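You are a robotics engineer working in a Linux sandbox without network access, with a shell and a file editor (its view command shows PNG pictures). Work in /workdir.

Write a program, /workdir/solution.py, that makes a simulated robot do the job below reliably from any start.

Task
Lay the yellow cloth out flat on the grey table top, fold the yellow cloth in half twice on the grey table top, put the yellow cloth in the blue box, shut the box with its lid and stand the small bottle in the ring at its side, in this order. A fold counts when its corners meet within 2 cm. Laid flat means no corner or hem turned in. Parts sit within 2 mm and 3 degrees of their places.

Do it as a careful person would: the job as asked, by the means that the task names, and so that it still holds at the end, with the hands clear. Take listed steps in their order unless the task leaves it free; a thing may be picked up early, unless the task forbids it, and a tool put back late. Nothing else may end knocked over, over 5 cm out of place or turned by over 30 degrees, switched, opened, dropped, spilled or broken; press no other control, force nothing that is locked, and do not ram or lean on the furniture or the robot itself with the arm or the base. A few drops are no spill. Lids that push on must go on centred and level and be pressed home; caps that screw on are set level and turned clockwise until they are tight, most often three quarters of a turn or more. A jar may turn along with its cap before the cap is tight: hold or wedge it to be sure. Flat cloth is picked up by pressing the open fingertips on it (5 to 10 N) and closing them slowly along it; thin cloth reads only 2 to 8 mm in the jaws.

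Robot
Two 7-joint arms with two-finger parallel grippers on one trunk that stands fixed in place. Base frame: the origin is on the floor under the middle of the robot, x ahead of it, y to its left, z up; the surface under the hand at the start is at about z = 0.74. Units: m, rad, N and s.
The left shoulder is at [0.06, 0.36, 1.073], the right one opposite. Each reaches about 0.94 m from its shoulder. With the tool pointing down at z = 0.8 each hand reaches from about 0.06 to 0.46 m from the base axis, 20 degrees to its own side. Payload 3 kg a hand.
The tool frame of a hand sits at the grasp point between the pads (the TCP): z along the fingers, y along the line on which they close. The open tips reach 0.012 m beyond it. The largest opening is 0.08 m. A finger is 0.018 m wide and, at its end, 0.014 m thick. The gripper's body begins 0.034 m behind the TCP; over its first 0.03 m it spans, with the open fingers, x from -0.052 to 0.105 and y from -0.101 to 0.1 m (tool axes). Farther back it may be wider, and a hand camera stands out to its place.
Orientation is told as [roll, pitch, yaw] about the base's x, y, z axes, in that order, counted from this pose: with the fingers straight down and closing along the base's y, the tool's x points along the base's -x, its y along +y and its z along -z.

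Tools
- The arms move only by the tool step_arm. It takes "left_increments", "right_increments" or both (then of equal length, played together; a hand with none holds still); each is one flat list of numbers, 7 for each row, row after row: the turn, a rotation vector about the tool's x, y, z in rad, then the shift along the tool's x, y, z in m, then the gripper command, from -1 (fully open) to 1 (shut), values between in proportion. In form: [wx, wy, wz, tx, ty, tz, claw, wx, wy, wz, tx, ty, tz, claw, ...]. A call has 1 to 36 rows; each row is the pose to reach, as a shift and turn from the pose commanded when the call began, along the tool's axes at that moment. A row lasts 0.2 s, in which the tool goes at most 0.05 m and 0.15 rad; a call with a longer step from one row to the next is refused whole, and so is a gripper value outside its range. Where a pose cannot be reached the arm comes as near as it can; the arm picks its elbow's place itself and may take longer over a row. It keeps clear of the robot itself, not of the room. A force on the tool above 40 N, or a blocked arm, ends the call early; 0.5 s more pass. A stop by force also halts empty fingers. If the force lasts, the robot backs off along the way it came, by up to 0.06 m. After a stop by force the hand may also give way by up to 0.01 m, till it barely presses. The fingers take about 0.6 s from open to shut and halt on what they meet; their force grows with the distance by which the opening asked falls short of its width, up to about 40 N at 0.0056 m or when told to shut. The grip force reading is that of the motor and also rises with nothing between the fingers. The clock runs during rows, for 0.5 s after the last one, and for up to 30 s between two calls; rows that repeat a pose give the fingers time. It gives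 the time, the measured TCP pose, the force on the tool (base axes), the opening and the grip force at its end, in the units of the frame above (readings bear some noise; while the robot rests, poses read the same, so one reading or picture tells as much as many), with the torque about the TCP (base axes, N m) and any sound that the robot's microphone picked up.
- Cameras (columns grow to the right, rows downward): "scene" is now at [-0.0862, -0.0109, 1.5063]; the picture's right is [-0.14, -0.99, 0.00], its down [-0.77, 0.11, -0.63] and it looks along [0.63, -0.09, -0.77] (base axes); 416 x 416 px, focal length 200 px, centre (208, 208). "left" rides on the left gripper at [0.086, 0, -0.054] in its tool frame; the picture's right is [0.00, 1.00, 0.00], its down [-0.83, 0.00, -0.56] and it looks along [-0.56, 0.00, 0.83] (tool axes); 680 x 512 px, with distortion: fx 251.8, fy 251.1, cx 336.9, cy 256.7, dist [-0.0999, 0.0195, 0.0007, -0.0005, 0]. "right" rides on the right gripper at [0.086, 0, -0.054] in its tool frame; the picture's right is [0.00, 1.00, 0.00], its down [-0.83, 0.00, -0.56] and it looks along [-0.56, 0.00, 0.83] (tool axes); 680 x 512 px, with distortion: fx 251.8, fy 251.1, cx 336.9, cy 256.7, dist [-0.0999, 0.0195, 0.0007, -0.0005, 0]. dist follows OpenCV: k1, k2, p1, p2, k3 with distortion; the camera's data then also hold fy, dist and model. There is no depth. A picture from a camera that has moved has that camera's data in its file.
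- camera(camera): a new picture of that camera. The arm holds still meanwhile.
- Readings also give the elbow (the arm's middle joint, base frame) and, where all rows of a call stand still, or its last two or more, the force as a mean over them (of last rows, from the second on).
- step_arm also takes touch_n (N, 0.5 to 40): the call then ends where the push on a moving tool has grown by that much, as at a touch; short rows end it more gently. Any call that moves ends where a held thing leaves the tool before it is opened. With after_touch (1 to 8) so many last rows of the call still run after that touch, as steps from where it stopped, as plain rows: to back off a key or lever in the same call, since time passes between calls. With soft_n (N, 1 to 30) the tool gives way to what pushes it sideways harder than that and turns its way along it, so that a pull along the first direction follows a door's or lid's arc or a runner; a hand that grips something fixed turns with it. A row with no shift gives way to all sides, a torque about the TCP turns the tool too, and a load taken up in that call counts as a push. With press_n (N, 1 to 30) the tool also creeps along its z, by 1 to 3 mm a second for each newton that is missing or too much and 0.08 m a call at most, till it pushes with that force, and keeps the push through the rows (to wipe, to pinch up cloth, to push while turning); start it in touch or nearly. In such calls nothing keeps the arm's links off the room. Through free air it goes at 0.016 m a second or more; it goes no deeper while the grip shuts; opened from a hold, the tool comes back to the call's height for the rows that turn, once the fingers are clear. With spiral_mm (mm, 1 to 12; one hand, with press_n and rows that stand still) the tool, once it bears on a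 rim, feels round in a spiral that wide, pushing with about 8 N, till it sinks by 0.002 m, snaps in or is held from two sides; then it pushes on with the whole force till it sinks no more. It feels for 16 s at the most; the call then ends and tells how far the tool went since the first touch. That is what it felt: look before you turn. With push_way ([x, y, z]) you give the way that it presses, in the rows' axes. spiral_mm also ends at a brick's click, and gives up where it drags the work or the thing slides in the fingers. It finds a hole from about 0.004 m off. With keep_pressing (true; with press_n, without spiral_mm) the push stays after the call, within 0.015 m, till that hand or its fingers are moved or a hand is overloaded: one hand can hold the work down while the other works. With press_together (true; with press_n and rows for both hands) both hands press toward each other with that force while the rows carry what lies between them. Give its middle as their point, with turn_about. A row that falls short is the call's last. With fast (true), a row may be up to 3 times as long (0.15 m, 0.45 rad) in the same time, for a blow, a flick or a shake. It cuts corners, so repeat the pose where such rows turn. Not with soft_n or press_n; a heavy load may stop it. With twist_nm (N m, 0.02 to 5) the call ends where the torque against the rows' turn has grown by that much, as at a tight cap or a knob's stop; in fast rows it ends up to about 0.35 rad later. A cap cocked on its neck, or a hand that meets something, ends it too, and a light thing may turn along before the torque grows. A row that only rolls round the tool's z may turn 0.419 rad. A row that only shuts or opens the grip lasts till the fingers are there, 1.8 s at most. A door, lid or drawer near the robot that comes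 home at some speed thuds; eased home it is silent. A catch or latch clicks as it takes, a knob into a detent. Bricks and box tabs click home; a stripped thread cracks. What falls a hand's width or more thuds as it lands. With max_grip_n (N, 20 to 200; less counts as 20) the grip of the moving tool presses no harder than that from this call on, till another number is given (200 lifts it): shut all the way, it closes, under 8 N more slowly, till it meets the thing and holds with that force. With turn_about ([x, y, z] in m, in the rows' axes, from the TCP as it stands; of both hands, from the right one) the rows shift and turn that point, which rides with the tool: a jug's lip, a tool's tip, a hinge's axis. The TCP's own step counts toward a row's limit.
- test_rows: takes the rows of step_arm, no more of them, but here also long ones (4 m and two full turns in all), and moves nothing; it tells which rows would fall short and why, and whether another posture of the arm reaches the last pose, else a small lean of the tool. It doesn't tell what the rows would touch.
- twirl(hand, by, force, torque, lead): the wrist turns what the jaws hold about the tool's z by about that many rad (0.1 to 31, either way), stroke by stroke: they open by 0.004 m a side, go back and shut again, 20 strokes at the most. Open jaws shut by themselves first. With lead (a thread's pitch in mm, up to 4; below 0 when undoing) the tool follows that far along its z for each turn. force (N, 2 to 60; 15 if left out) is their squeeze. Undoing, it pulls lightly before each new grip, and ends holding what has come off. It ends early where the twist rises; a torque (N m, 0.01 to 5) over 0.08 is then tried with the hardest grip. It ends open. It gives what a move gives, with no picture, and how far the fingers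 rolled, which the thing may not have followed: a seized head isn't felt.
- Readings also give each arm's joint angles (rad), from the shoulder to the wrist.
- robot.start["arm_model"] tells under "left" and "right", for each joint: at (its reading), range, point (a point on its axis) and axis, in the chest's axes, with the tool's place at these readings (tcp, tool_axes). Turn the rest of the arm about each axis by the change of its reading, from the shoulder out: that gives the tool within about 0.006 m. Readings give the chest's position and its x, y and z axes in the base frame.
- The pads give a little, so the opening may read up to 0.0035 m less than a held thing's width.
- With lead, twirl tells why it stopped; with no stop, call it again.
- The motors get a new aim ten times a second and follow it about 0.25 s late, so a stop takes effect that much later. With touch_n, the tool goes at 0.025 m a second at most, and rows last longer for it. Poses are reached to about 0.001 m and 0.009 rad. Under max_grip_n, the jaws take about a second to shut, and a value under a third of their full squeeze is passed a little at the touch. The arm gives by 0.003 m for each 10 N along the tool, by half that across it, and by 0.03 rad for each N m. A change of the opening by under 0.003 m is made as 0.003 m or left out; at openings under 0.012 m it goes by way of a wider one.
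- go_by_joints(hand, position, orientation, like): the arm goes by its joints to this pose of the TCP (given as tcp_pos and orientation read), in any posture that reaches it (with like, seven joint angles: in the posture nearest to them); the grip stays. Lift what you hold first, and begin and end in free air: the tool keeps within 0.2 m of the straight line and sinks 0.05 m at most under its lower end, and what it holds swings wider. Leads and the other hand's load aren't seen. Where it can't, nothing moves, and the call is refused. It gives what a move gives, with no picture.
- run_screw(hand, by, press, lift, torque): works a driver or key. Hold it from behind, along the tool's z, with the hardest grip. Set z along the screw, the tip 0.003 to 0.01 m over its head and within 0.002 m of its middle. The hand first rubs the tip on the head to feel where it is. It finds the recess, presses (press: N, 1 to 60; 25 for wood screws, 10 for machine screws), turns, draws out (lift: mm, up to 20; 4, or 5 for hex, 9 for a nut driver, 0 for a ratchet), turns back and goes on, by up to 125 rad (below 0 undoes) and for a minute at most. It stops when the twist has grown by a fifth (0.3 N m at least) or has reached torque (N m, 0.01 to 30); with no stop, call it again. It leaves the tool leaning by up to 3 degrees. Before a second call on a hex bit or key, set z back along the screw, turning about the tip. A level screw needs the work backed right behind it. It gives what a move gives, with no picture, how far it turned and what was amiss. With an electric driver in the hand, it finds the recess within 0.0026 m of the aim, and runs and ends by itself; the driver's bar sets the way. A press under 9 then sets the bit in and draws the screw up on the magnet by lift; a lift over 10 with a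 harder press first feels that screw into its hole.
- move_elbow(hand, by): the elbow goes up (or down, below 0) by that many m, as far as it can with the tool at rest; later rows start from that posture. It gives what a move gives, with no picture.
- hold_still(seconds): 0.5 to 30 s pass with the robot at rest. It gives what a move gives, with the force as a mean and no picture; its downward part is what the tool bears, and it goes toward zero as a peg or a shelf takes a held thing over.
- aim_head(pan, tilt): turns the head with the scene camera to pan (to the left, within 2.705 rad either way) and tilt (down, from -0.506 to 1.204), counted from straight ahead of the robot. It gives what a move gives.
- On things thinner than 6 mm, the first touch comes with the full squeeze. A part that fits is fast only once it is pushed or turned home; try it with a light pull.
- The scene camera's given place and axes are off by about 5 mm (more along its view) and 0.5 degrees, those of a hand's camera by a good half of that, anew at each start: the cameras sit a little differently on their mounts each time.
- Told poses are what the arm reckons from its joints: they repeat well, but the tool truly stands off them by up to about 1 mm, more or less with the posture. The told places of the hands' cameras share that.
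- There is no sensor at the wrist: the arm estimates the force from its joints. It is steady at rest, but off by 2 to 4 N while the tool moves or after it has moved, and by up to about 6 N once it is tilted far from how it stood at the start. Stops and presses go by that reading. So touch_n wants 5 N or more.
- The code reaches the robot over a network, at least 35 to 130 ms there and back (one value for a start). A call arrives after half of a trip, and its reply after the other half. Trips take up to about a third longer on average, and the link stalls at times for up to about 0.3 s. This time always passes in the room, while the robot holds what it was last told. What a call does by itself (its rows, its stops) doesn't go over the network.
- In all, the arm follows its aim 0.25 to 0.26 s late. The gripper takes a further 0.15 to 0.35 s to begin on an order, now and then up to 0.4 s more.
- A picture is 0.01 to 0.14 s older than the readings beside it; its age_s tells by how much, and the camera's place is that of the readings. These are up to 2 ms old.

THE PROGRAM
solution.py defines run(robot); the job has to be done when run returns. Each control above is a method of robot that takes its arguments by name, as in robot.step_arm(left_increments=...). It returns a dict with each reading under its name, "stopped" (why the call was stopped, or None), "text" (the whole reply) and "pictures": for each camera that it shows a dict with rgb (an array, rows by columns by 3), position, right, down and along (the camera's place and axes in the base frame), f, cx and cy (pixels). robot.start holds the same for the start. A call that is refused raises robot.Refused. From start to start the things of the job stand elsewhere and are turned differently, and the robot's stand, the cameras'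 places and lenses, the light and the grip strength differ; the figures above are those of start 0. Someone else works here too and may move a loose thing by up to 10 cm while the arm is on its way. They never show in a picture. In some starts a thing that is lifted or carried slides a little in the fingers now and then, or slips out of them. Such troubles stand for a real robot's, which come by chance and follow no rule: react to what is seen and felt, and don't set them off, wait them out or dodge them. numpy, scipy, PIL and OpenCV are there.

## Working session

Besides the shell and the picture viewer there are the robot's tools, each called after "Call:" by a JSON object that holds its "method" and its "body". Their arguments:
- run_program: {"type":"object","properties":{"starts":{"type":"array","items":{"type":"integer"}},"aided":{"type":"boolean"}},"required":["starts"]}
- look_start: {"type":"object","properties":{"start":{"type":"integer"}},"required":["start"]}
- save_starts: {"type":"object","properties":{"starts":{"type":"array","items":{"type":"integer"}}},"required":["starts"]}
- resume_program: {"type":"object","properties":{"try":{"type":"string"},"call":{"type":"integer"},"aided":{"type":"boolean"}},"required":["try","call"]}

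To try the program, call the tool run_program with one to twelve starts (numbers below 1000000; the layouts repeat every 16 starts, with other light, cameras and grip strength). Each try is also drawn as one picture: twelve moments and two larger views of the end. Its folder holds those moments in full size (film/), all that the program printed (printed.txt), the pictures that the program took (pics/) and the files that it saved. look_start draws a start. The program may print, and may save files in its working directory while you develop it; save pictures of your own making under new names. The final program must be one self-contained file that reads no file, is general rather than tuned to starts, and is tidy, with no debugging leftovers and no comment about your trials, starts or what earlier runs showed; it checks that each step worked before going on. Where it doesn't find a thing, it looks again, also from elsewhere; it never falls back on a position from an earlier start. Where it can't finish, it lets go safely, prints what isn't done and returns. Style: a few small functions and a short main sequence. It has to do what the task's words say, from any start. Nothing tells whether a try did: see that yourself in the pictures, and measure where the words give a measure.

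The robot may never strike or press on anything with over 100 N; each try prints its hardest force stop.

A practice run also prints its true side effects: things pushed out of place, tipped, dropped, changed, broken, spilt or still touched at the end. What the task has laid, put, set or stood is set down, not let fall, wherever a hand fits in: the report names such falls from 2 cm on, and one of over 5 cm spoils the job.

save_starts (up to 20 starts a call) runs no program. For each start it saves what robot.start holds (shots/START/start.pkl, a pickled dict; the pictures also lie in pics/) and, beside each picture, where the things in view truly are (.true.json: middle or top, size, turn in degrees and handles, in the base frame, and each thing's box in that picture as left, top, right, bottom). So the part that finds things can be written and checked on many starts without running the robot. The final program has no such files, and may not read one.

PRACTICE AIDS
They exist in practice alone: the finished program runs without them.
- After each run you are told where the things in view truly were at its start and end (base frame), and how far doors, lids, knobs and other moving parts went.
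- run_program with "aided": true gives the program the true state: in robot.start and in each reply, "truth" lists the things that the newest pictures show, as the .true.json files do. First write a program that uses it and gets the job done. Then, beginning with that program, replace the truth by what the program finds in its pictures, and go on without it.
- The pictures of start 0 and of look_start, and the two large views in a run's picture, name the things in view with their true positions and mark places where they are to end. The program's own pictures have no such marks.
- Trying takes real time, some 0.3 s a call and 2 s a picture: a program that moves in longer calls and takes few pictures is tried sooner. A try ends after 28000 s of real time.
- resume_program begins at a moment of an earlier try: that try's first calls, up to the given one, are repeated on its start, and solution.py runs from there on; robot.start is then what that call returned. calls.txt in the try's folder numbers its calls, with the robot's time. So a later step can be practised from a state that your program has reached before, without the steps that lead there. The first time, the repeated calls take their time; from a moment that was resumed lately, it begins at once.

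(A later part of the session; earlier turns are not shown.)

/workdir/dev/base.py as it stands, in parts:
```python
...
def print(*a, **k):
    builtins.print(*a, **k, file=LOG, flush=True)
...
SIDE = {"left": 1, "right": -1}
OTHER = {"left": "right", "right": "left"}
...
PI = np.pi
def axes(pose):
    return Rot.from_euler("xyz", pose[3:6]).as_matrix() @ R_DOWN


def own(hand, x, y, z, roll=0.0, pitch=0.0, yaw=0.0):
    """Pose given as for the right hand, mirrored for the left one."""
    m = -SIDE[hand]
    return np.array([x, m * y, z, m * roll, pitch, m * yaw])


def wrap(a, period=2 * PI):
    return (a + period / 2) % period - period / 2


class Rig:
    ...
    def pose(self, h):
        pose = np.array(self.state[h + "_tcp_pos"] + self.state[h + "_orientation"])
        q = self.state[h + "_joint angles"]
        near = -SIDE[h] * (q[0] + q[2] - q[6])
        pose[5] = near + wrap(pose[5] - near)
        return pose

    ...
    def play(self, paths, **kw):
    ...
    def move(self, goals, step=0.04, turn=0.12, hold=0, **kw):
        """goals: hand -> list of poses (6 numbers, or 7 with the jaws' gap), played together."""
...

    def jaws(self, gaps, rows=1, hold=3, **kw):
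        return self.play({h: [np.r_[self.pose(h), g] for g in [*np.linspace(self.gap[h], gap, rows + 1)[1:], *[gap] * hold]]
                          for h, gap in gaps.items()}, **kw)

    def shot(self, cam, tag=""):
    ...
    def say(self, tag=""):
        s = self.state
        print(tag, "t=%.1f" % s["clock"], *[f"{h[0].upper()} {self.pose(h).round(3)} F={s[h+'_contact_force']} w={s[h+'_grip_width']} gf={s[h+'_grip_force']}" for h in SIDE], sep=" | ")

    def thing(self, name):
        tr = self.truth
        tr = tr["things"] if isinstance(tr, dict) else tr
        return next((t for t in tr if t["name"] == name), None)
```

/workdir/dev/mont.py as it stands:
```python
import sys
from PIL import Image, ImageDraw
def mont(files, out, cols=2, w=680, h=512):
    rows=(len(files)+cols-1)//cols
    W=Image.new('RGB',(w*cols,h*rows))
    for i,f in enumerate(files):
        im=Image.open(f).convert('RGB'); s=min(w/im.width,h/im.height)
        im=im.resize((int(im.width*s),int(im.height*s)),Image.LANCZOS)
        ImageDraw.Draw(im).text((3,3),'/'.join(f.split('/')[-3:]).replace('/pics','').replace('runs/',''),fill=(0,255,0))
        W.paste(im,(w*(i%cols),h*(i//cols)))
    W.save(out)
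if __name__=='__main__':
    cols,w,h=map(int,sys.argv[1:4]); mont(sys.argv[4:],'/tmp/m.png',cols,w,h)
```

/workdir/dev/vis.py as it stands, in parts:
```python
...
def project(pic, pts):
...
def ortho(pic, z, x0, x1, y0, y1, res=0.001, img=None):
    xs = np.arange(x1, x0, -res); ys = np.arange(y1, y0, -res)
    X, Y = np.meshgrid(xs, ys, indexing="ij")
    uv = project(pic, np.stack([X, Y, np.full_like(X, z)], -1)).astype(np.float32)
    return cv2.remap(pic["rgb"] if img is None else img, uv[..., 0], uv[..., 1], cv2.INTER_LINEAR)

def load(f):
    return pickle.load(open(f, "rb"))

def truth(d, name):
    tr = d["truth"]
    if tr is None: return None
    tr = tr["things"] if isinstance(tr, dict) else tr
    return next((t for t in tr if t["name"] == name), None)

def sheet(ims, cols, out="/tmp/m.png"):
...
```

View /tmp/m.png

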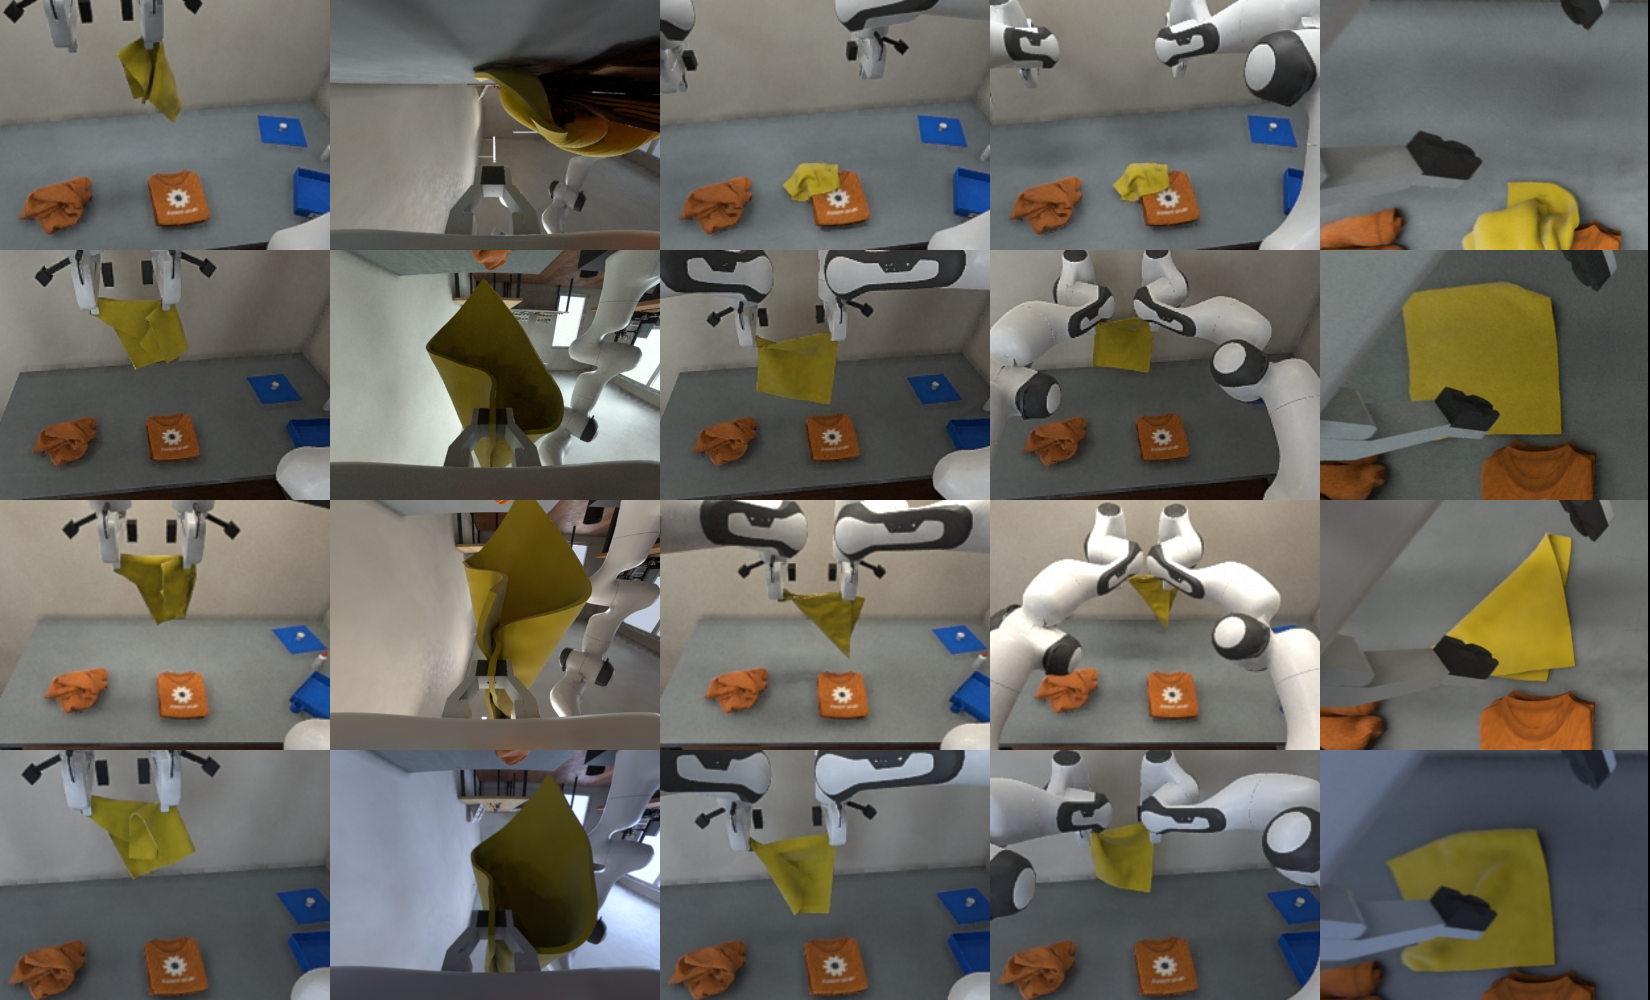

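```bash
cd /workdir/dev; cat >> vis.py <<'EOF'

def side_view(d, c=(0.52, 0.0), z0=1.30, z1=0.86, w=0.12, res=0.0012, mark=True):
    pic = d["pic"]; c = np.array(c)
    v = c - pic["position"][:2]; v /= np.linalg.norm(v); r = np.array([v[1], -v[0]])
    Z, U = np.meshgrid(np.arange(z0, z1, -res), np.arange(-w, w, res), indexing="ij")
    uv = project(pic, np.stack([c[0] + U * r[0], c[1] + U * r[1], Z], -1)).astype(np.float32)
    im = cv2.remap(pic["rgb"], uv[..., 0], uv[..., 1], cv2.INTER_LINEAR)
    t = truth(d, "yellow cloth")
    if t and mark:
        for k, p in enumerate(t["own_corners"]):
            q = np.array(p) - pic["position"]; q = pic["position"] + q * ((c - pic["position"][:2]) @ v) / (q[:2] @ v)
            px = (int(((q[:2] - c) @ r + w) / res), int((z0 - q[2]) / res))
            cv2.circle(im, px, 3, (255, 0, 0), 1); cv2.putText(im, str(k), (px[0] + 4, px[1]), 0, 0.35, (255, 0, 0))
    return im
EOF
python3 -c "
from vis import *
ims=[]
for s in (5,14,8):
    for f in sorted(glob.glob(f'../runs/005_start{s}/s*_side.pkl'))+sorted(glob.glob(f'../runs/005_start{s}/s*right_face.pkl')):
        ims.append(side_view(load(f)))
for s in (0,8):
    for f in sorted(glob.glob(f'../runs/005_start{s}/s*_low.pkl')):
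        ims.append(side_view(load(f))[:260])
sheet(ims,8)"; grep -B1 -A3 blocked ../runs/005_start8/log.txt | cut -c1-250; grep -E "^(pre|grabbed|span)|shot.*(pre|in|face|grabbed)" ../runs/005_start{5,14}/log.txt | sed -E 's/F=\[[^]]*\]//g; s/ +/ /g' | cut -c18-200
```

```text
  shot 10 scene level [[0.524, -0.015, 1.055], [0.521, 0.096, 1.223], [0.512, -0.051, 1.126], [0.477, -0.033, 1.14]] 0.11
stopped: stopped in row 13 (right hand): the arm was blocked; the commanded pose is now the measured one
swap | t=43.7 | L [ 0.519  0.045  1.27   0.005  0.001 -0.468] F=[-0.8, -1.6, -0.9] w=0.0025 gf=43.1 | R [ 0.521 -0.284  1.135  0.003 -0.665  1.573] F=[-2.6, -3.1, 0.3] w=0.0603 gf=0.1
  shot 11 right side [[0.501, -0.065, 1.074], [0.507, 0.003, 1.245], [0.477, -0.045, 1.02], [0.577, 0.033, 0.915]] 0.15
  shot 12 right side [[0.473, -0.036, 1.071], [0.508, 0.008, 1.245], [0.467, -0.001, 1.018], [0.58, 0.007, 0.915]] 0.15
5/log.txt: shot 6 left face [[0.595, 0.017, 1.047], [0.519, 0.027, 1.047], [0.48, 0.003, 1.135], [0.52, -0.052, 1.128]] 0.17
5/log.txt:pre | t=29.5 | L [ 0.52 0.147 1.065 -0.007 -1.393 -1.564] w=0.0599 gf=0.0 | R [0.52 0.001 1.27 0.004 0.002 3.166] w=0.0061 gf=10.7
5/log.txt: shot 7 left pre [[0.599, 0.014, 1.048], [0.522, 0.027, 1.046], [0.48, 0.003, 1.135], [0.52, -0.052, 1.128]] 0.17
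5/log.txt: shot 8 left in [[0.604, 0.011, 1.049], [0.523, 0.013, 1.045], [0.475, -0.002, 1.136], [0.52, -0.053, 1.128]] 0.16
5/log.txt:grabbed | t=37.4 | L [ 0.518 0.026 1.065 -0.019 -1.401 -1.551] w=0.0036 gf=9.0 | R [0.52 0. 1.27 0.002 0.002 3.166] w=0.0061 gf=10.4
5/log.txt: shot 9 left grabbed [[0.588, 0.008, 1.046], [0.518, 0.012, 1.046], [0.477, -0.006, 1.136], [0.52, -0.061, 1.131]] 0.16
5/log.txt: shot 18 right face [[0.527, -0.02, 1.054], [0.515, -0.019, 1.257], [0.519, -0.059, 1.022], [0.538, 0.061, 0.911]] 0.16
5/log.txt:pre | t=69.0 | L [ 0.52 -0. 1.27 0.003 0.002 1.292] w=0.0036 gf=8.4 | R [ 0.521 -0.296 1.241 -0.003 -0.337 1.574] w=0.0568 gf=0.0
5/log.txt: shot 19 right pre [[0.532, -0.02, 1.054], [0.515, -0.019, 1.257], [0.531, -0.061, 1.023], [0.521, 0.061, 0.911]] 0.16
5/log.txt: shot 20 right in [[0.526, -0.019, 1.054], [0.515, -0.019, 1.257], [0.52, -0.058, 1.022], [0.529, 0.061, 0.911]] 0.17
5/log.txt:grabbed | t=74.4 | L [ 0.52 -0. 1.27 0.003 0.002 1.292] w=0.0036 gf=8.5 | R [ 0.52 -0.046 1.035 -0.024 -1.402 1.596] w=0.0029 gf=22.0
5/log.txt: shot 21 right grabbed [[0.518, -0.018, 1.054], [0.515, -0.019, 1.257], [0.52, -0.058, 1.022], [0.532, 0.064, 0.911]] 0.16
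5/log.txt:span 0.23947922665650992
5/log.txt: shot 22 scene spread [[0.613, 0.152, 0.904], [0.599, 0.139, 1.106], [0.6, -0.135, 1.129], [0.571, -0.114, 0.853]] 0.15
5/log.txt: shot 23 left spread [[0.622, 0.153, 0.904], [0.599, 0.139, 1.106], [0.6, -0.135, 1.13], [0.572, -0.113, 0.853]] 0.15
5/log.txt: shot 24 right spread [[0.63, 0.152, 0.904], [0.599, 0.139, 1.106], [0.6, -0.135, 1.13], [0.572, -0.113, 0.853]] 0.15
14/log.txt: shot 6 left face [[0.593, -0.04, 1.054], [0.517, 0.029, 1.052], [0.503, 0.06, 1.135], [0.501, -0.016, 1.129]] 0.16
14/log.txt:pre | t=26.1 | L [ 0.516 0.148 1.07 0.014 -1.399 -1.581] w=0.06 gf=0.1 | R [ 0.52 -0. 1.27 0.001 0.002 2.152] w=0.0046 gf=43.2
14/log.txt: shot 7 left pre [[0.592, -0.038, 1.053], [0.516, 0.031, 1.052], [0.503, 0.061, 1.135], [0.501, -0.015, 1.129]] 0.16
14/log.txt: shot 8 left in [[0.591, -0.034, 1.052], [0.507, 0.025, 1.052], [0.501, 0.06, 1.135], [0.499, -0.016, 1.129]] 0.15
14/log.txt:grabbed | t=30.1 | L [ 0.517 0.03 1.07 0.014 -1.4 -1.588] w=0.0029 gf=43.1 | R [ 0.52 -0. 1.27 0. 0.002 2.152] w=0.0046 gf=43.3
14/log.txt: shot 9 left grabbed [[0.593, -0.036, 1.053], [0.517, 0.022, 1.051], [0.501, 0.059, 1.134], [0.499, -0.017, 1.129]] 0.16
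14/log.txt: shot 18 right face [[0.529, 0.033, 1.066], [0.528, -0.014, 1.258], [0.532, -0.045, 1.031], [0.464, 0.04, 0.923]] 0.17
14/log.txt:pre | t=58.6 | L [ 0.52 -0. 1.27 0.003 -0.002 -4.199] w=0.0029 gf=42.6 | R [ 0.532 -0.153 1.043 0. -1.403 1.574] w=0.0504 gf=0.1
14/log.txt: shot 19 right pre [[0.53, 0.03, 1.067], [0.528, -0.014, 1.258], [0.529, -0.05, 1.033], [0.475, 0.05, 0.923]] 0.16
14/log.txt: shot 20 right in [[0.54, 0.047, 1.072], [0.528, -0.014, 1.258], [0.532, -0.045, 1.031], [0.466, 0.046, 0.924]] 0.16
14/log.txt:grabbed | t=62.8 | L [ 0.52 -0. 1.27 0.003 -0.002 -4.199] w=0.0029 gf=43.0 | R [ 0.532 -0.033 1.043 0. -1.402 1.567] w=0.0026 gf=43.0
14/log.txt: shot 21 right grabbed [[0.527, 0.026, 1.066], [0.528, -0.014, 1.258], [0.532, -0.048, 1.033], [0.474, 0.045, 0.922]] 0.16
14/log.txt:span 0.22972736014676187
14/log.txt: shot 22 scene spread [[0.607, -0.06, 0.981], [0.6, 0.131, 1.107], [0.6, -0.127, 1.134], [0.583, -0.11, 0.857]] 0.15
14/log.txt: shot 23 left spread [[0.61, -0.06, 0.981], [0.6, 0.131, 1.107], [0.6, -0.127, 1.134], [0.585, -0.109, 0.857]] 0.14
14/log.txt: shot 24 right spread [[0.609, -0.06, 0.981], [0.6, 0.131, 1.107], [0.6, -0.127, 1.134], [0.584, -0.109, 0.857]] 0.14
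```

View /tmp/m.png

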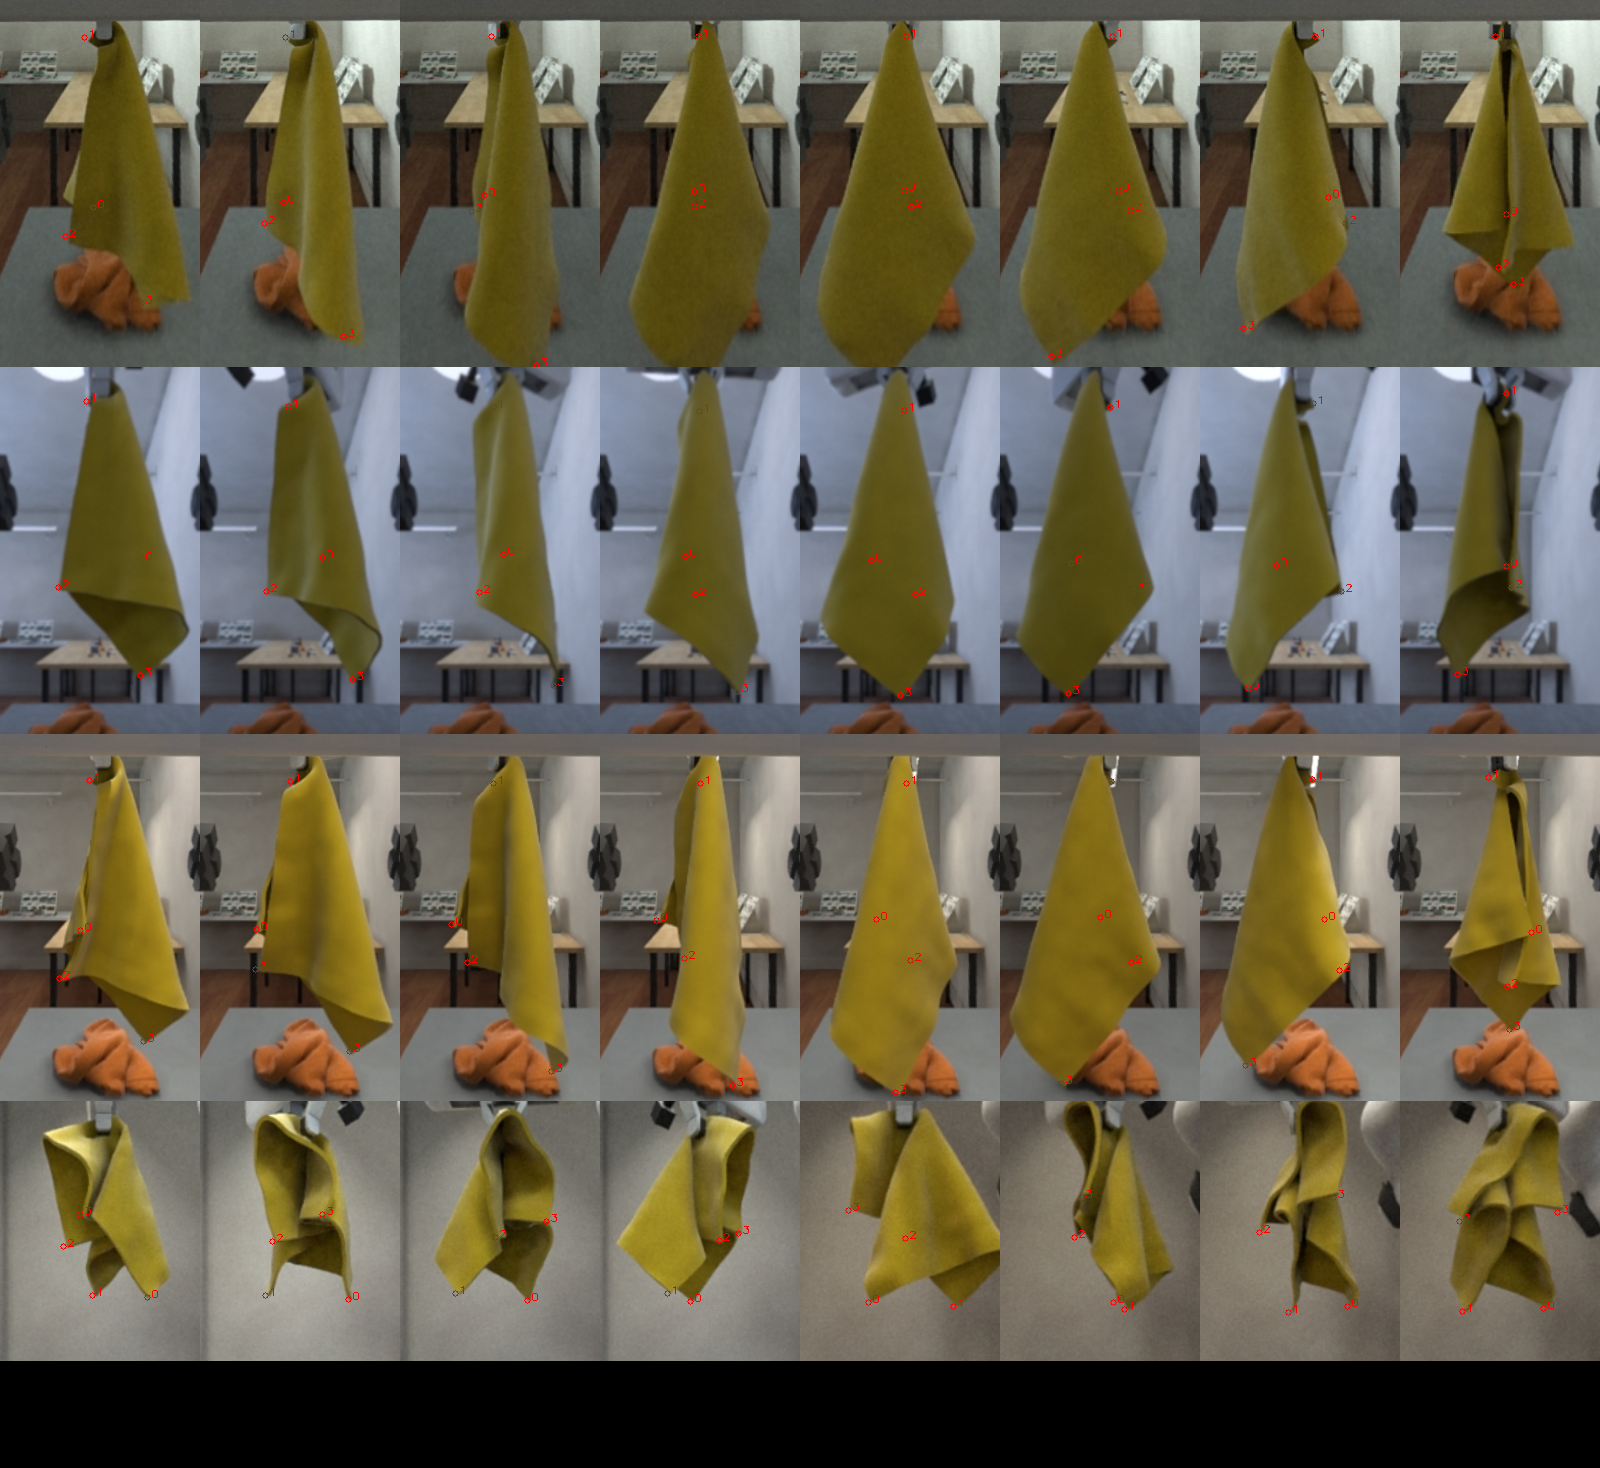

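```bash
cd /workdir/dev; grep -n "stopped\|SHORT" ../runs/005_start{5,14}/log.txt | cut -c1-200; python3 -c "
from vis import *
import kin
for s in (5,8,14):
    for f in sorted(glob.glob(f'../runs/005_start{s}/s*.pkl')):
        if not any(k in f for k in ('s005','s009','s010','s011','s019','s021','s022','s025','s026')): continue
        d=load(f); st=d['state']
        print(s,f.split('/')[-1][:16].ljust(16),st['left_joint angles'],st['right_joint angles'],st['right_elbow'])
"; python3 mont.py 4 416 416 ../runs/005_start8/film/0[4-7]*
```

```text
../runs/005_start5/log.txt:17:stopped: stopped in row 8 (right hand): the arm was blocked; the commanded pose is now the measured one
../runs/005_start5/log.txt:27:stopped: stopped in row 2 (right hand): the arm was blocked; the commanded pose is now the measured one
5 s005_left_low.pk [0.75, -0.244, -0.84, 2.375, 0.874, 1.194, -2.089] [-0.489, 0.501, 1.557, 1.396, -0.51, 1.716, -1.267] [0.2339, -0.3589, 1.35]
5 s009_left_grabbe [1.051, 0.063, -0.721, 2.337, 1.724, 1.251, -2.372] [-0.461, 0.674, 1.702, 1.375, -0.693, 1.806, -2.079] [0.266, -0.3711, 1.3268]
5 s010_scene_level [0.81, -0.08, -0.253, 1.702, -0.024, 1.508, -1.009] [-1.03, 0.419, 1.857, 1.667, -0.398, 1.6, -0.731] [0.1829, -0.411, 1.3711]
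5 s011_right_side. [0.806, 0.112, -0.155, 1.414, 0.016, 1.62, 0.651] [-1.562, 0.984, 2.152, 1.967, -0.545, 1.573, -0.874] [0.131, -0.5982, 1.2852]
5 s019_right_pre.p [0.735, 0.112, -0.079, 1.415, 0.012, 1.618, 1.95] [-1.559, 0.993, 2.147, 1.976, -0.541, 1.559, -0.873] [0.1321, -0.5991, 1.2829]
5 s021_right_grabb [0.735, 0.112, -0.079, 1.415, 0.012, 1.618, 1.95] [-1.126, 1.587, 1.47, 2.456, -0.56, 0.262, -1.129] [0.2699, -0.61, 1.0601]
5 s022_scene_sprea [0.482, 0.098, -0.066, 1.819, 0.009, 1.225, -1.161] [-0.843, 0.56, 1.524, 1.787, -0.576, 1.361, -0.764] [0.2348, -0.4331, 1.3391]
5 s025_scene_far.p [0.351, 1.089, -0.14, 0.611, -0.017, 1.014, -1.255] [0.052, 1.222, 0.878, 0.539, -1.019, 1.159, -1.065] [0.3708, -0.2801, 1.1321]
5 s026_scene_laid. [0.442, 0.731, -0.047, 1.866, 0.066, 0.548, -1.22] [-0.405, 1.044, 0.871, 1.787, -1.058, 0.859, -0.579] [0.3599, -0.4199, 1.1859]
8 s005_left_low.pk [0.958, -0.319, -1.023, 2.386, 0.801, 1.131, -2.044] [-0.469, 0.637, 1.67, 1.379, -0.646, 1.784, -1.183] [0.2591, -0.369, 1.3319]
8 s009_left_grabbe [1.417, -0.019, -1.112, 2.4, 1.663, 1.229, -2.384] [-0.375, 0.916, 1.895, 1.349, -0.951, 1.962, -2.99] [0.3068, -0.3731, 1.2861]
8 s010_scene_level [0.948, -0.077, -0.389, 1.695, -0.026, 1.515, -1.007] [-0.925, 0.586, 1.88, 1.656, -0.56, 1.669, -0.62] [0.215, -0.436, 1.3501]
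8 s011_right_side. [0.923, 0.113, -0.284, 1.415, 0.031, 1.618, 0.644] [-1.56, 1.396, 1.972, 2.265, -0.696, 1.292, -0.82] [0.1391, -0.6649, 1.1589]
8 s019_right_pre.p [0.963, 0.108, -0.325, 1.428, 0.031, 1.607, 1.426] [-1.388, 1.548, 1.616, 2.41, -0.291, 0.578, -1.276] [0.199, -0.6552, 1.084]
8 s021_right_grabb [0.963, 0.108, -0.323, 1.428, 0.031, 1.607, 1.426] [-1.07, 1.442, 1.587, 2.36, -0.232, 0.295, -1.274] [0.2829, -0.5951, 1.115]
8 s022_scene_sprea [0.689, 0.131, -0.251, 1.782, 0.038, 1.23, -1.141] [-0.717, 0.428, 1.36, 1.763, -0.433, 1.307, -0.829] [0.2241, -0.3961, 1.3529]
8 s025_scene_far.p [0.407, 1.178, -0.283, 0.449, 0.127, 1.117, -1.251] [0.159, 1.243, 0.756, 0.421, -0.904, 1.194, -1.089] [0.3661, -0.2541, 1.1179]
8 s026_scene_laid. [0.557, 0.761, -0.134, 1.82, 0.18, 0.567, -1.262] [-0.164, 0.901, 0.625, 1.78, -0.775, 0.717, -0.682] [0.3529, -0.3601, 1.2173]
14 s005_left_low.pk [1.192, -0.539, -1.211, 2.412, 0.576, 0.991, -1.876] [-0.485, 0.557, 1.607, 1.391, -0.567, 1.744, -1.229] [0.2438, -0.364, 1.3429]
14 s009_left_grabbe [2.037, -0.812, -1.504, 2.367, 1.168, 0.515, -2.267] [-0.489, 0.538, 1.59, 1.393, -0.546, 1.735, -1.145] [0.2399, -0.3621, 1.3449]
14 s010_scene_level [1.11, -0.073, -0.541, 1.681, -0.037, 1.527, -1.002] [-0.979, 0.478, 1.855, 1.66, -0.457, 1.621, -0.689] [0.1951, -0.4201, 1.364]
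14 s011_right_side. [1.066, 0.115, -0.442, 1.424, 0.054, 1.611, 0.63] [-1.662, 1.45, 1.672, 2.443, -0.592, 0.927, -1.084] [0.113, -0.6791, 1.1198]
14 s019_right_pre.p [0.792, 0.11, -0.141, 1.417, 0.017, 1.616, -3.545] [-1.41, 1.522, 1.534, 2.491, -0.236, 0.503, -1.393] [0.1921, -0.6591, 1.0859]
14 s021_right_grabb [0.792, 0.112, -0.141, 1.415, 0.019, 1.618, -3.545] [-1.065, 1.473, 1.51, 2.426, -0.255, 0.215, -1.328] [0.285, -0.5959, 1.099]
14 s022_scene_sprea [0.688, 0.112, -0.274, 1.806, 0.033, 1.227, -1.166] [-0.787, 0.401, 1.393, 1.792, -0.417, 1.295, -0.864] [0.214, -0.4001, 1.3581]
14 s025_scene_far.p [0.497, 0.77, -0.267, 1.199, 0.056, 0.766, -1.257] [-0.182, 0.935, 0.848, 1.147, -0.965, 0.974, -0.85] [0.3528, -0.3511, 1.217]
14 s026_scene_laid. [0.595, 0.646, -0.15, 2.044, 0.204, 0.457, -1.276] [-0.38, 0.913, 0.808, 1.963, -1.018, 0.742, -0.508] [0.347, -0.4101, 1.2209]
```

View /tmp/m.png

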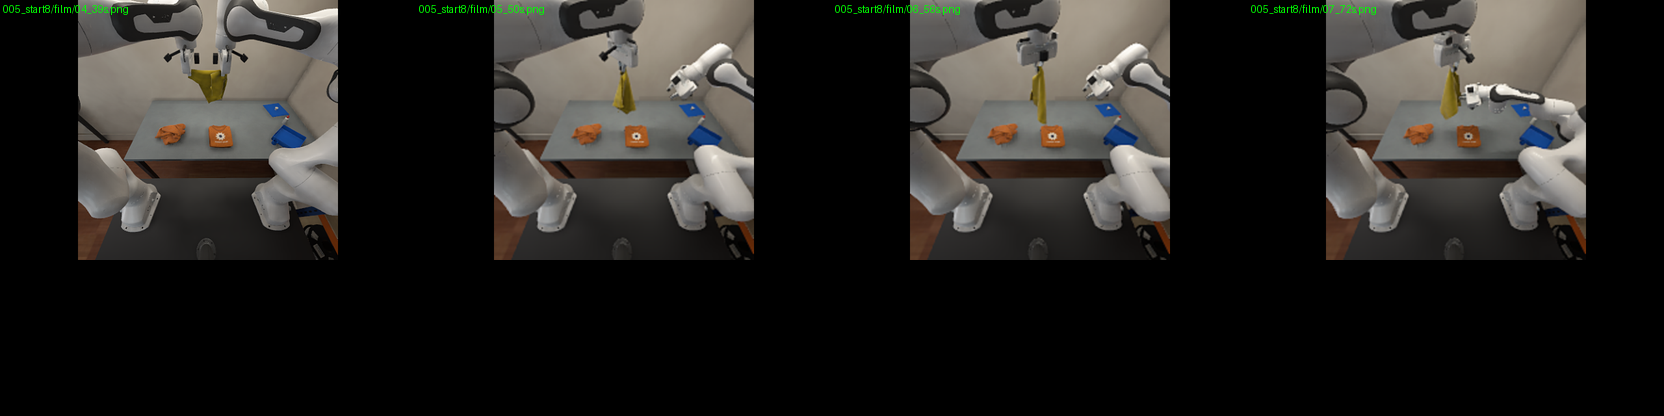

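```bash
cd /workdir/dev && python3 - <<'EOF'
s=open('base.py').read()
s=s.replace('''    def jaws(self''','''    def swing(self, h, pose, wrist=0.0):
        """Go by the joints to a pose, ending with the elbow up."""
        m = -SIDE[h]
        out = np.array([pose[0] - 0.06, m * pose[1] + 0.36]) - 0.2 * axes(pose)[:2, 2] * [1, m]
        az, far = np.arctan2(out[1], out[0]), np.linalg.norm(out)
        like = [az, 2.6 * (far - 0.47), 0, 2.4 - 3 * (far - 0.4), wrist, 1.2, np.clip(az - m * pose[5], -3.6, 2.0)]
        r = self.robot.go_by_joints(hand=h, position=[float(v) for v in pose[:3]], orientation=[float(v) for v in wrap(np.array(pose[3:6]))], like=[float(v) for v in like])
        self.state.update(r)
        print("swing", h, np.round(like, 2), r[h + "_joint angles"], r["stopped"], r["clock"])

    def jaws(self''')
open('base.py','w').write(s)
EOF
cat > e5.py <<'EOF'
TABLE = 0.74
def corners(g): return np.array(g.thing("yellow cloth")["own_corners"])
def sorted_corners(g):
    c = corners(g); i = np.argsort(c[:, 0])
    near, far = c[i[:2]], c[i[2:]]
    return ({"left": near[np.argmax(near[:, 1])], "right": near[np.argmin(near[:, 1])]},
            {"left": far[np.argmax(far[:, 1])], "right": far[np.argmin(far[:, 1])]})

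def pinch(g, at, gap=0.035, force=8, rows=3):
    g.move({h: [np.r_[p[:2], 0.82, p[3:6], gap], np.r_[p[:2], 0.764, p[3:6]]] for h, p in at.items()}); g.say("above")
    g.play({h: [np.r_[g.pose(h), gap]] * 5 for h in at}, press_n=force); g.say("press")
    g.jaws({h: 0 for h in at}, rows=rows, hold=1, press_n=force); g.say("pinched")

def top(g, tag, h="right", x=0.76, y=0.0):
    o = OTHER[h]
    g.move({h: [np.r_[g.pose(h)[:2], 0.85, g.pose(h)[3:]], np.r_[x + 0.05, y + SIDE[h] * 0.06, 0.96, 0, 0.1, -SIDE[h] * 0.7, 0.08]],
            o: [np.r_[g.pose(o)[:2], 0.85, g.pose(o)[3:]], np.r_[own(o, 0.62, -0.33, 1.0, 0, 0.2, 0.7), 0.08]]}); g.say("look")
    g.shot(h, tag)

def drape(L, s, k):
    a = k * s
    h = np.sqrt(a * a + (L - s) ** 2) - a
    return s + a * np.arccosh(1 + h / a), h

def run(robot):
    g = Rig(robot)
    g.swing("right", own("right", 0.6, -0.25, 0.98, 0, 0, PI / 2))
    g.swing("left", own("left", 0.6, -0.25, 0.98, 0, 0, PI / 2))
    g.shot("right", "begin")
    near, far = sorted_corners(g)
    gap = 0.035
    pinch(g, {"left": np.r_[near["left"] + [0.005 + gap / 2, -0.016, 0], 0, 0, -PI / 2], "right": np.r_[near["right"] + [0.005 + gap / 2, 0.016, 0], 0, 0, PI / 2]}, gap)
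    g.shot("right", "pinched"); g.shot("left", "pinched")
    d = np.linalg.norm(g.pose("left")[:2] - g.pose("right")[:2])
    both = lambda *ps, **kw: g.move({h: [own(h, x, -d / 2, z, r, 0, PI / 2) for x, z, r in ps] for h in SIDE}, **kw)
    both((0.68, 0.85, 0), (0.75, 1.03, 0), (0.92, 1.02, -0.8), hold=3); g.say("far")
    g.shot("right", "far")
    L = 0.27 - 0.04
    xf = 0.905
    way = [(0.91, TABLE + 0.015 + L - 0.01, -0.75)]
    for s in (0.035, 0.07, 0.11, 0.15, 0.19):
        dx, h = drape(L, s, 0.45)
        way.append((xf - dx, TABLE + 0.018 + h, -0.3 * max(0, 1 - s / 0.11)))
    way.append((xf - L, TABLE + 0.021, 0))
    both(*way, step=0.025); g.say("laid")
    g.shot("right", "laid")
    g.jaws({h: 0.04 for h in SIDE}, hold=1)
    top(g, "flat")
    near, far = sorted_corners(g)
    g.move({h: [own(h, 0.66, -0.16, 0.92, 0, 0, PI / 2)] for h in SIDE})
    pinch(g, {"left": np.r_[near["left"] + [0.005 + gap / 2, -0.016, 0], 0, 0, -PI / 2], "right": np.r_[near["right"] + [0.005 + gap / 2, 0.016, 0], 0, 0, PI / 2]}, gap)
    d = np.linalg.norm(g.pose("left")[:2] - g.pose("right")[:2])
    both((0.655, 0.81, 0), (0.615, 0.865, 0), step=0.025); g.say("dragged")
    g.shot("right", "dragged"); g.shot("left", "dragged")
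    near, far = sorted_corners(g)
    g.move({h: [[far[h][0] - dx, SIDE[h] * d / 2 + (far["left"][1] + far["right"][1]) / 2, z, 0, 0, -SIDE[h] * PI / 2] for dx, z in ((0.11, 0.85), (0.06, 0.81), (0.04, 0.768))] for h in SIDE}, step=0.02); g.say("over")
    g.shot("right", "over")
    g.jaws({h: 0.05 for h in SIDE}, hold=1)
    g.shot("right", "open")
    top(g, "fold1", x=0.7)
EOF
cat base.py e5.py > ../solution.py
```

```text
(no output)
```

Call:
{"method": "resume_program", "body": {"try": "005_start5", "call": 60, "aided": true}}

```text
start 5: the program ran to its end; ended at 144 s after 28 calls; force stops 0; side effects: none; picture: runs/006_start5/film.png
truly, at the start (base frame, m): yellow cloth middle [0.549, -0.379, 0.756], its own corners [[0.525, -0.385, 0.742], [0.553, -0.503, 0.746], [0.616, -0.476, 0.744], [0.629, -0.308, 0.743]], 40% lying open; grey table top top [0.647, -0.153, 0.74], turned 90.0 degrees; cloth box top [0.404, -0.668, 0.744], turned -94.0 degrees; blue box middle [0.403, -0.686, 0.762], turned -94.0 degrees; blue lid middle [0.726, -0.623, 0.757], turned 92.0 degrees; small bottle middle [0.581, -0.8, 0.787], turned 46.0 degrees; folded orange t-shirt middle [0.499, -0.115, 0.771], turned -89.0 degrees; folded orange t-shirt middle [0.502, -0.11, 0.75], turned -91.0 degrees; orange t-shirt middle [0.524, 0.284, 0.766], its own corners (two of the hem, then the upper outer ends) [[0.542, 0.277, 0.741], [0.508, 0.335, 0.741], [0.486, 0.371, 0.745], [0.59, 0.211, 0.741]], the middle of its top edge [0.524, 0.399, 0.741], 24% lying open
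truly, at the end (base frame, m): yellow cloth middle [0.734, 0.005, 0.747], its own corners [[0.792, 0.144, 0.743], [0.8, 0.143, 0.752], [0.812, -0.127, 0.748], [0.794, -0.134, 0.743]], 51% lying open; grey table top top [0.647, -0.153, 0.74], turned 90.0 degrees; blue lid middle [0.726, -0.623, 0.757], turned 92.0 degrees; orange t-shirt middle [0.524, 0.284, 0.766], its own corners (two of the hem, then the upper outer ends) [[0.542, 0.277, 0.741], [0.508, 0.335, 0.741], [0.486, 0.371, 0.745], [0.59, 0.211, 0.741]], the middle of its top edge [0.524, 0.399, 0.741], 24% lying open; folded orange t-shirt middle [0.494, -0.115, 0.771], turned -89.0 degrees; folded orange t-shirt middle [0.498, -0.111, 0.75], turned -92.0 degrees
```

```bash
cd /workdir/dev; cat > lg.sh <<'EOF'
#!/bin/bash
sed -E 's/ +/ /g; s/\[ /[/g' "$@" | cut -c1-${W:-260}
EOF
chmod +x lg.sh; R=$(ls -d ../runs/* | tail -1); ./lg.sh $R/log.txt | grep -v "^above\|^look"; python3 -c "
from vis import *
ims=[]
for f in sorted(glob.glob('$R/s*.pkl')):
    d=load(f)
    ims.append(ortho(d['pic'],.744,.58,.96,-.25,.25,.00125) if any(k in f for k in ('flat','fold1','begin')) else cv2.resize(d['pic']['rgb'],(400,301),interpolation=cv2.INTER_AREA))
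sheet(ims,4)"
```

```text
swing right [0.2 0.21 0. 1.95 0. 1.2 -1.37] [0.159, 0.119, 0.042, 2.169, -0.007, 0.853, -1.367] None 99.3
swing left [0.2 0.21 0. 1.95 0. 1.2 -1.37] [0.195, 0.117, 0.007, 2.171, -0.003, 0.846, -1.365] None 101.0
 shot 1 right begin [[0.867, 0.154, 0.743], [0.599, 0.131, 0.745], [0.618, -0.14, 0.743], [0.834, -0.1, 0.743]] 0.95
SHORT right 0.008315046602394939 [0.6413 -0.1232 0.7661 0. 0. 1.567 0.035 ] [0.6417 -0.1235 0.7578 0.002 0. 1.567 ] clock: 105.0
left_tcp_pos: [0.6193, 0.1145, 0.7578]
left_orientation: [-0.005, 0.003, -1.572]
left_contact_force: [-0.8, 0.0, 2.4]
left_mean force: [-1.26, -0.19, 2.61]
left_ft_torque: [-0.05, -0.25, 0.08]
left_grip_width: 0.0355
left_grip_force: 0.0
left_joint angles: [0.353, 0.7, 0.059, 1.939, -0.
press | t=105.0 | L [0.619 0.114 0.758 -0.005 0.003 -1.572] F=[-0.8, 0.0, 2.4] w=0.0355 gf=0.0 | R [0.642 -0.124 0.758 0.002 0. 1.567] F=[0.6, -0.6, 5.4] w=0.0344 gf=0.2
pinched | t=107.8 | L [0.62 0.114 0.756 0.003 -0.002 -1.574] F=[-0.9, -2.3, 6.6] w=0.0046 gf=22.7 | R [0.642 -0.123 0.756 -0.009 -0.002 1.567] F=[-1.9, -0.1, 7.0] w=0.0044 gf=22.2
 shot 2 right pinched [[0.859, 0.153, 0.743], [0.611, 0.126, 0.742], [0.64, -0.138, 0.741], [0.828, -0.098, 0.743]] 0.91
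 shot 3 left pinched [[0.859, 0.153, 0.743], [0.611, 0.126, 0.742], [0.64, -0.138, 0.741], [0.828, -0.098, 0.743]] 0.91
SHORT right 0.00682124718032505 [0.92 -0.1192 1.02 -0.8 0. 1.5708 0. ] [0.9202 -0.1187 1.0132 -0.794 -0.004 1.574 ] clock: 112.1
left_tcp_pos: [0.9217, 0.1189, 1.0146]
left_orientation: [0.789, 0.0, -1.571]
left_contact_force: [-2.2, -1.1, 1.7]
left_mean force: [-1.89, -0.9, 1.95]
left_ft_torque: [0.03, 0.2, -0.03]
left_grip_width: 0.0044
left_grip_force: 21.7
left_joint angles: [0.344, 0.96, -0.112, 1.031, -0.33
far | t=112.1 | L [0.922 0.119 1.015 0.789 0. -1.571] F=[-2.2, -1.1, 1.7] w=0.0044 gf=21.7 | R [0.92 -0.119 1.013 -0.794 -0.004 1.574] F=[-0.6, 0.3, -1.1] w=0.0042 gf=22.1
 shot 4 right far [[0.911, 0.134, 0.766], [0.931, 0.129, 0.994], [0.932, -0.134, 1.001], [0.917, -0.132, 0.77]] 0.11
laid | t=116.7 | L [0.676 0.12 0.761 0.004 0.005 -1.572] F=[-0.9, 0.1, 2.6] w=0.0044 gf=22.3 | R [0.675 -0.12 0.763 -0.002 0.005 1.574] F=[-1.6, 0.5, 1.4] w=0.004 gf=22.2
 shot 5 right laid [[0.914, 0.14, 0.743], [0.665, 0.129, 0.743], [0.673, -0.135, 0.746], [0.91, -0.139, 0.743]] 0.92
SHORT right 0.027592390255286047 [0.81 -0.06 0.96 0. 0.1 0.7 0.08] [0.7898 -0.0697 0.9439 0.002 0.088 0.826 ] clock: 125.5
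left_tcp_pos: [0.6267, 0.3046, 0.98]
left_orientation: [-0.002, 0.168, -0.812]
left_contact_force: [-0.9, -0.9, 0.9]
left_ft_torque: [0.05, -0.11, 0.06]
left_grip_width: 0.0754
left_grip_force: 0.0
left_joint angles: [0.202, 0.232, -0.08, 1.984, -0.099, 1.058, -0.634]
left_elbow: [0.210
SHORT left 0.03301590525792081 [0.62 0.33 1. 0. 0.2 -0.7 0.08] [0.6267 0.3046 0.98 -0.002 0.168 -0.812 ] clock: 125.5
left_tcp_pos: [0.6267, 0.3046, 0.98]
left_orientation: [-0.002, 0.168, -0.812]
left_contact_force: [-0.9, -0.9, 0.9]
left_ft_torque: [0.05, -0.11, 0.06]
left_grip_width: 0.0754
left_grip_force: 0.0
left_joint angles: [0.202, 0.232, -0.08, 1.984, -0.099, 1.058, -0.634]
left_elbow: [0.210
 shot 6 right flat [[0.914, 0.14, 0.743], [0.641, 0.134, 0.747], [0.642, -0.134, 0.743], [0.91, -0.139, 0.743]] 0.99
SHORT left 0.007744029958619777 [0.6637 0.118 0.7642 0.002 0.002 -1.566 0.035 ] [0.6635 0.1188 0.7565 0.002 0.002 -1.566 ] clock: 131.1
left_tcp_pos: [0.6635, 0.1188, 0.7565]
left_orientation: [0.002, 0.002, -1.566]
left_contact_force: [-1.4, -0.3, 4.1]
left_mean force: [-1.71, 0.5, 2.74]
left_ft_torque: [-0.07, -0.19, 0.03]
left_grip_width: 0.0352
left_grip_force: 0.1
left_joint angles: [0.316, 0.785, 0.066, 1.773, -0.
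SHORT right 0.008231646250902655 [0.665 -0.1177 0.7641 0.002 0.005 1.571 0.035 ] [0.6654 -0.1171 0.7559 -0.005 0.004 1.571 ] clock: 131.1
left_tcp_pos: [0.6635, 0.1188, 0.7565]
left_orientation: [0.002, 0.002, -1.566]
left_contact_force: [-1.4, -0.3, 4.1]
left_mean force: [-1.71, 0.5, 2.74]
left_ft_torque: [-0.07, -0.19, 0.03]
left_grip_width: 0.0352
left_grip_force: 0.1
left_joint angles: [0.316, 0.785, 0.066, 1.773, -0.
press | t=131.1 | L [0.664 0.119 0.756 0.002 0.002 -1.566] F=[-1.4, -0.3, 4.1] w=0.0352 gf=0.1 | R [0.665 -0.117 0.756 -0.005 0.004 1.571] F=[-2.3, -0.7, 8.4] w=0.0346 gf=0.1
pinched | t=134.2 | L [0.664 0.118 0.756 0.011 -0.002 -1.571] F=[-2.2, -1.4, 7.7] w=0.0046 gf=21.8 | R [0.666 -0.117 0.756 -0.005 0.002 1.577] F=[-0.5, -0.6, 8.0] w=0.0044 gf=21.9
dragged | t=136.1 | L [0.615 0.118 0.861 -0.005 0. -1.569] F=[-1.0, -1.5, 0.5] w=0.0046 gf=22.1 | R [0.613 -0.118 0.86 0.006 0. 1.569] F=[-0.9, 0.1, -0.1] w=0.0042 gf=22.0
 shot 7 right dragged [[0.792, 0.144, 0.743], [0.607, 0.129, 0.841], [0.612, -0.134, 0.845], [0.795, -0.134, 0.743]] 0.72
 shot 8 left dragged [[0.792, 0.144, 0.743], [0.607, 0.129, 0.842], [0.612, -0.134, 0.845], [0.795, -0.134, 0.743]] 0.72
over | t=139.1 | L [0.752 0.123 0.768 -0.005 0. -1.569] F=[0.0, -0.8, 1.6] w=0.0046 gf=21.7 | R [0.755 -0.113 0.769 0. 0.004 1.571] F=[-1.0, 0.4, 2.4] w=0.0044 gf=21.9
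 shot 9 right over [[0.792, 0.144, 0.743], [0.741, 0.134, 0.753], [0.754, -0.129, 0.755], [0.795, -0.134, 0.743]] 0.49
 shot 10 right open [[0.792, 0.144, 0.743], [0.774, 0.131, 0.788], [0.784, -0.109, 0.798], [0.794, -0.134, 0.743]] 0.5
 shot 11 right fold1 [[0.792, 0.144, 0.743], [0.8, 0.143, 0.752], [0.812, -0.127, 0.748], [0.794, -0.134, 0.743]] 0.51
```

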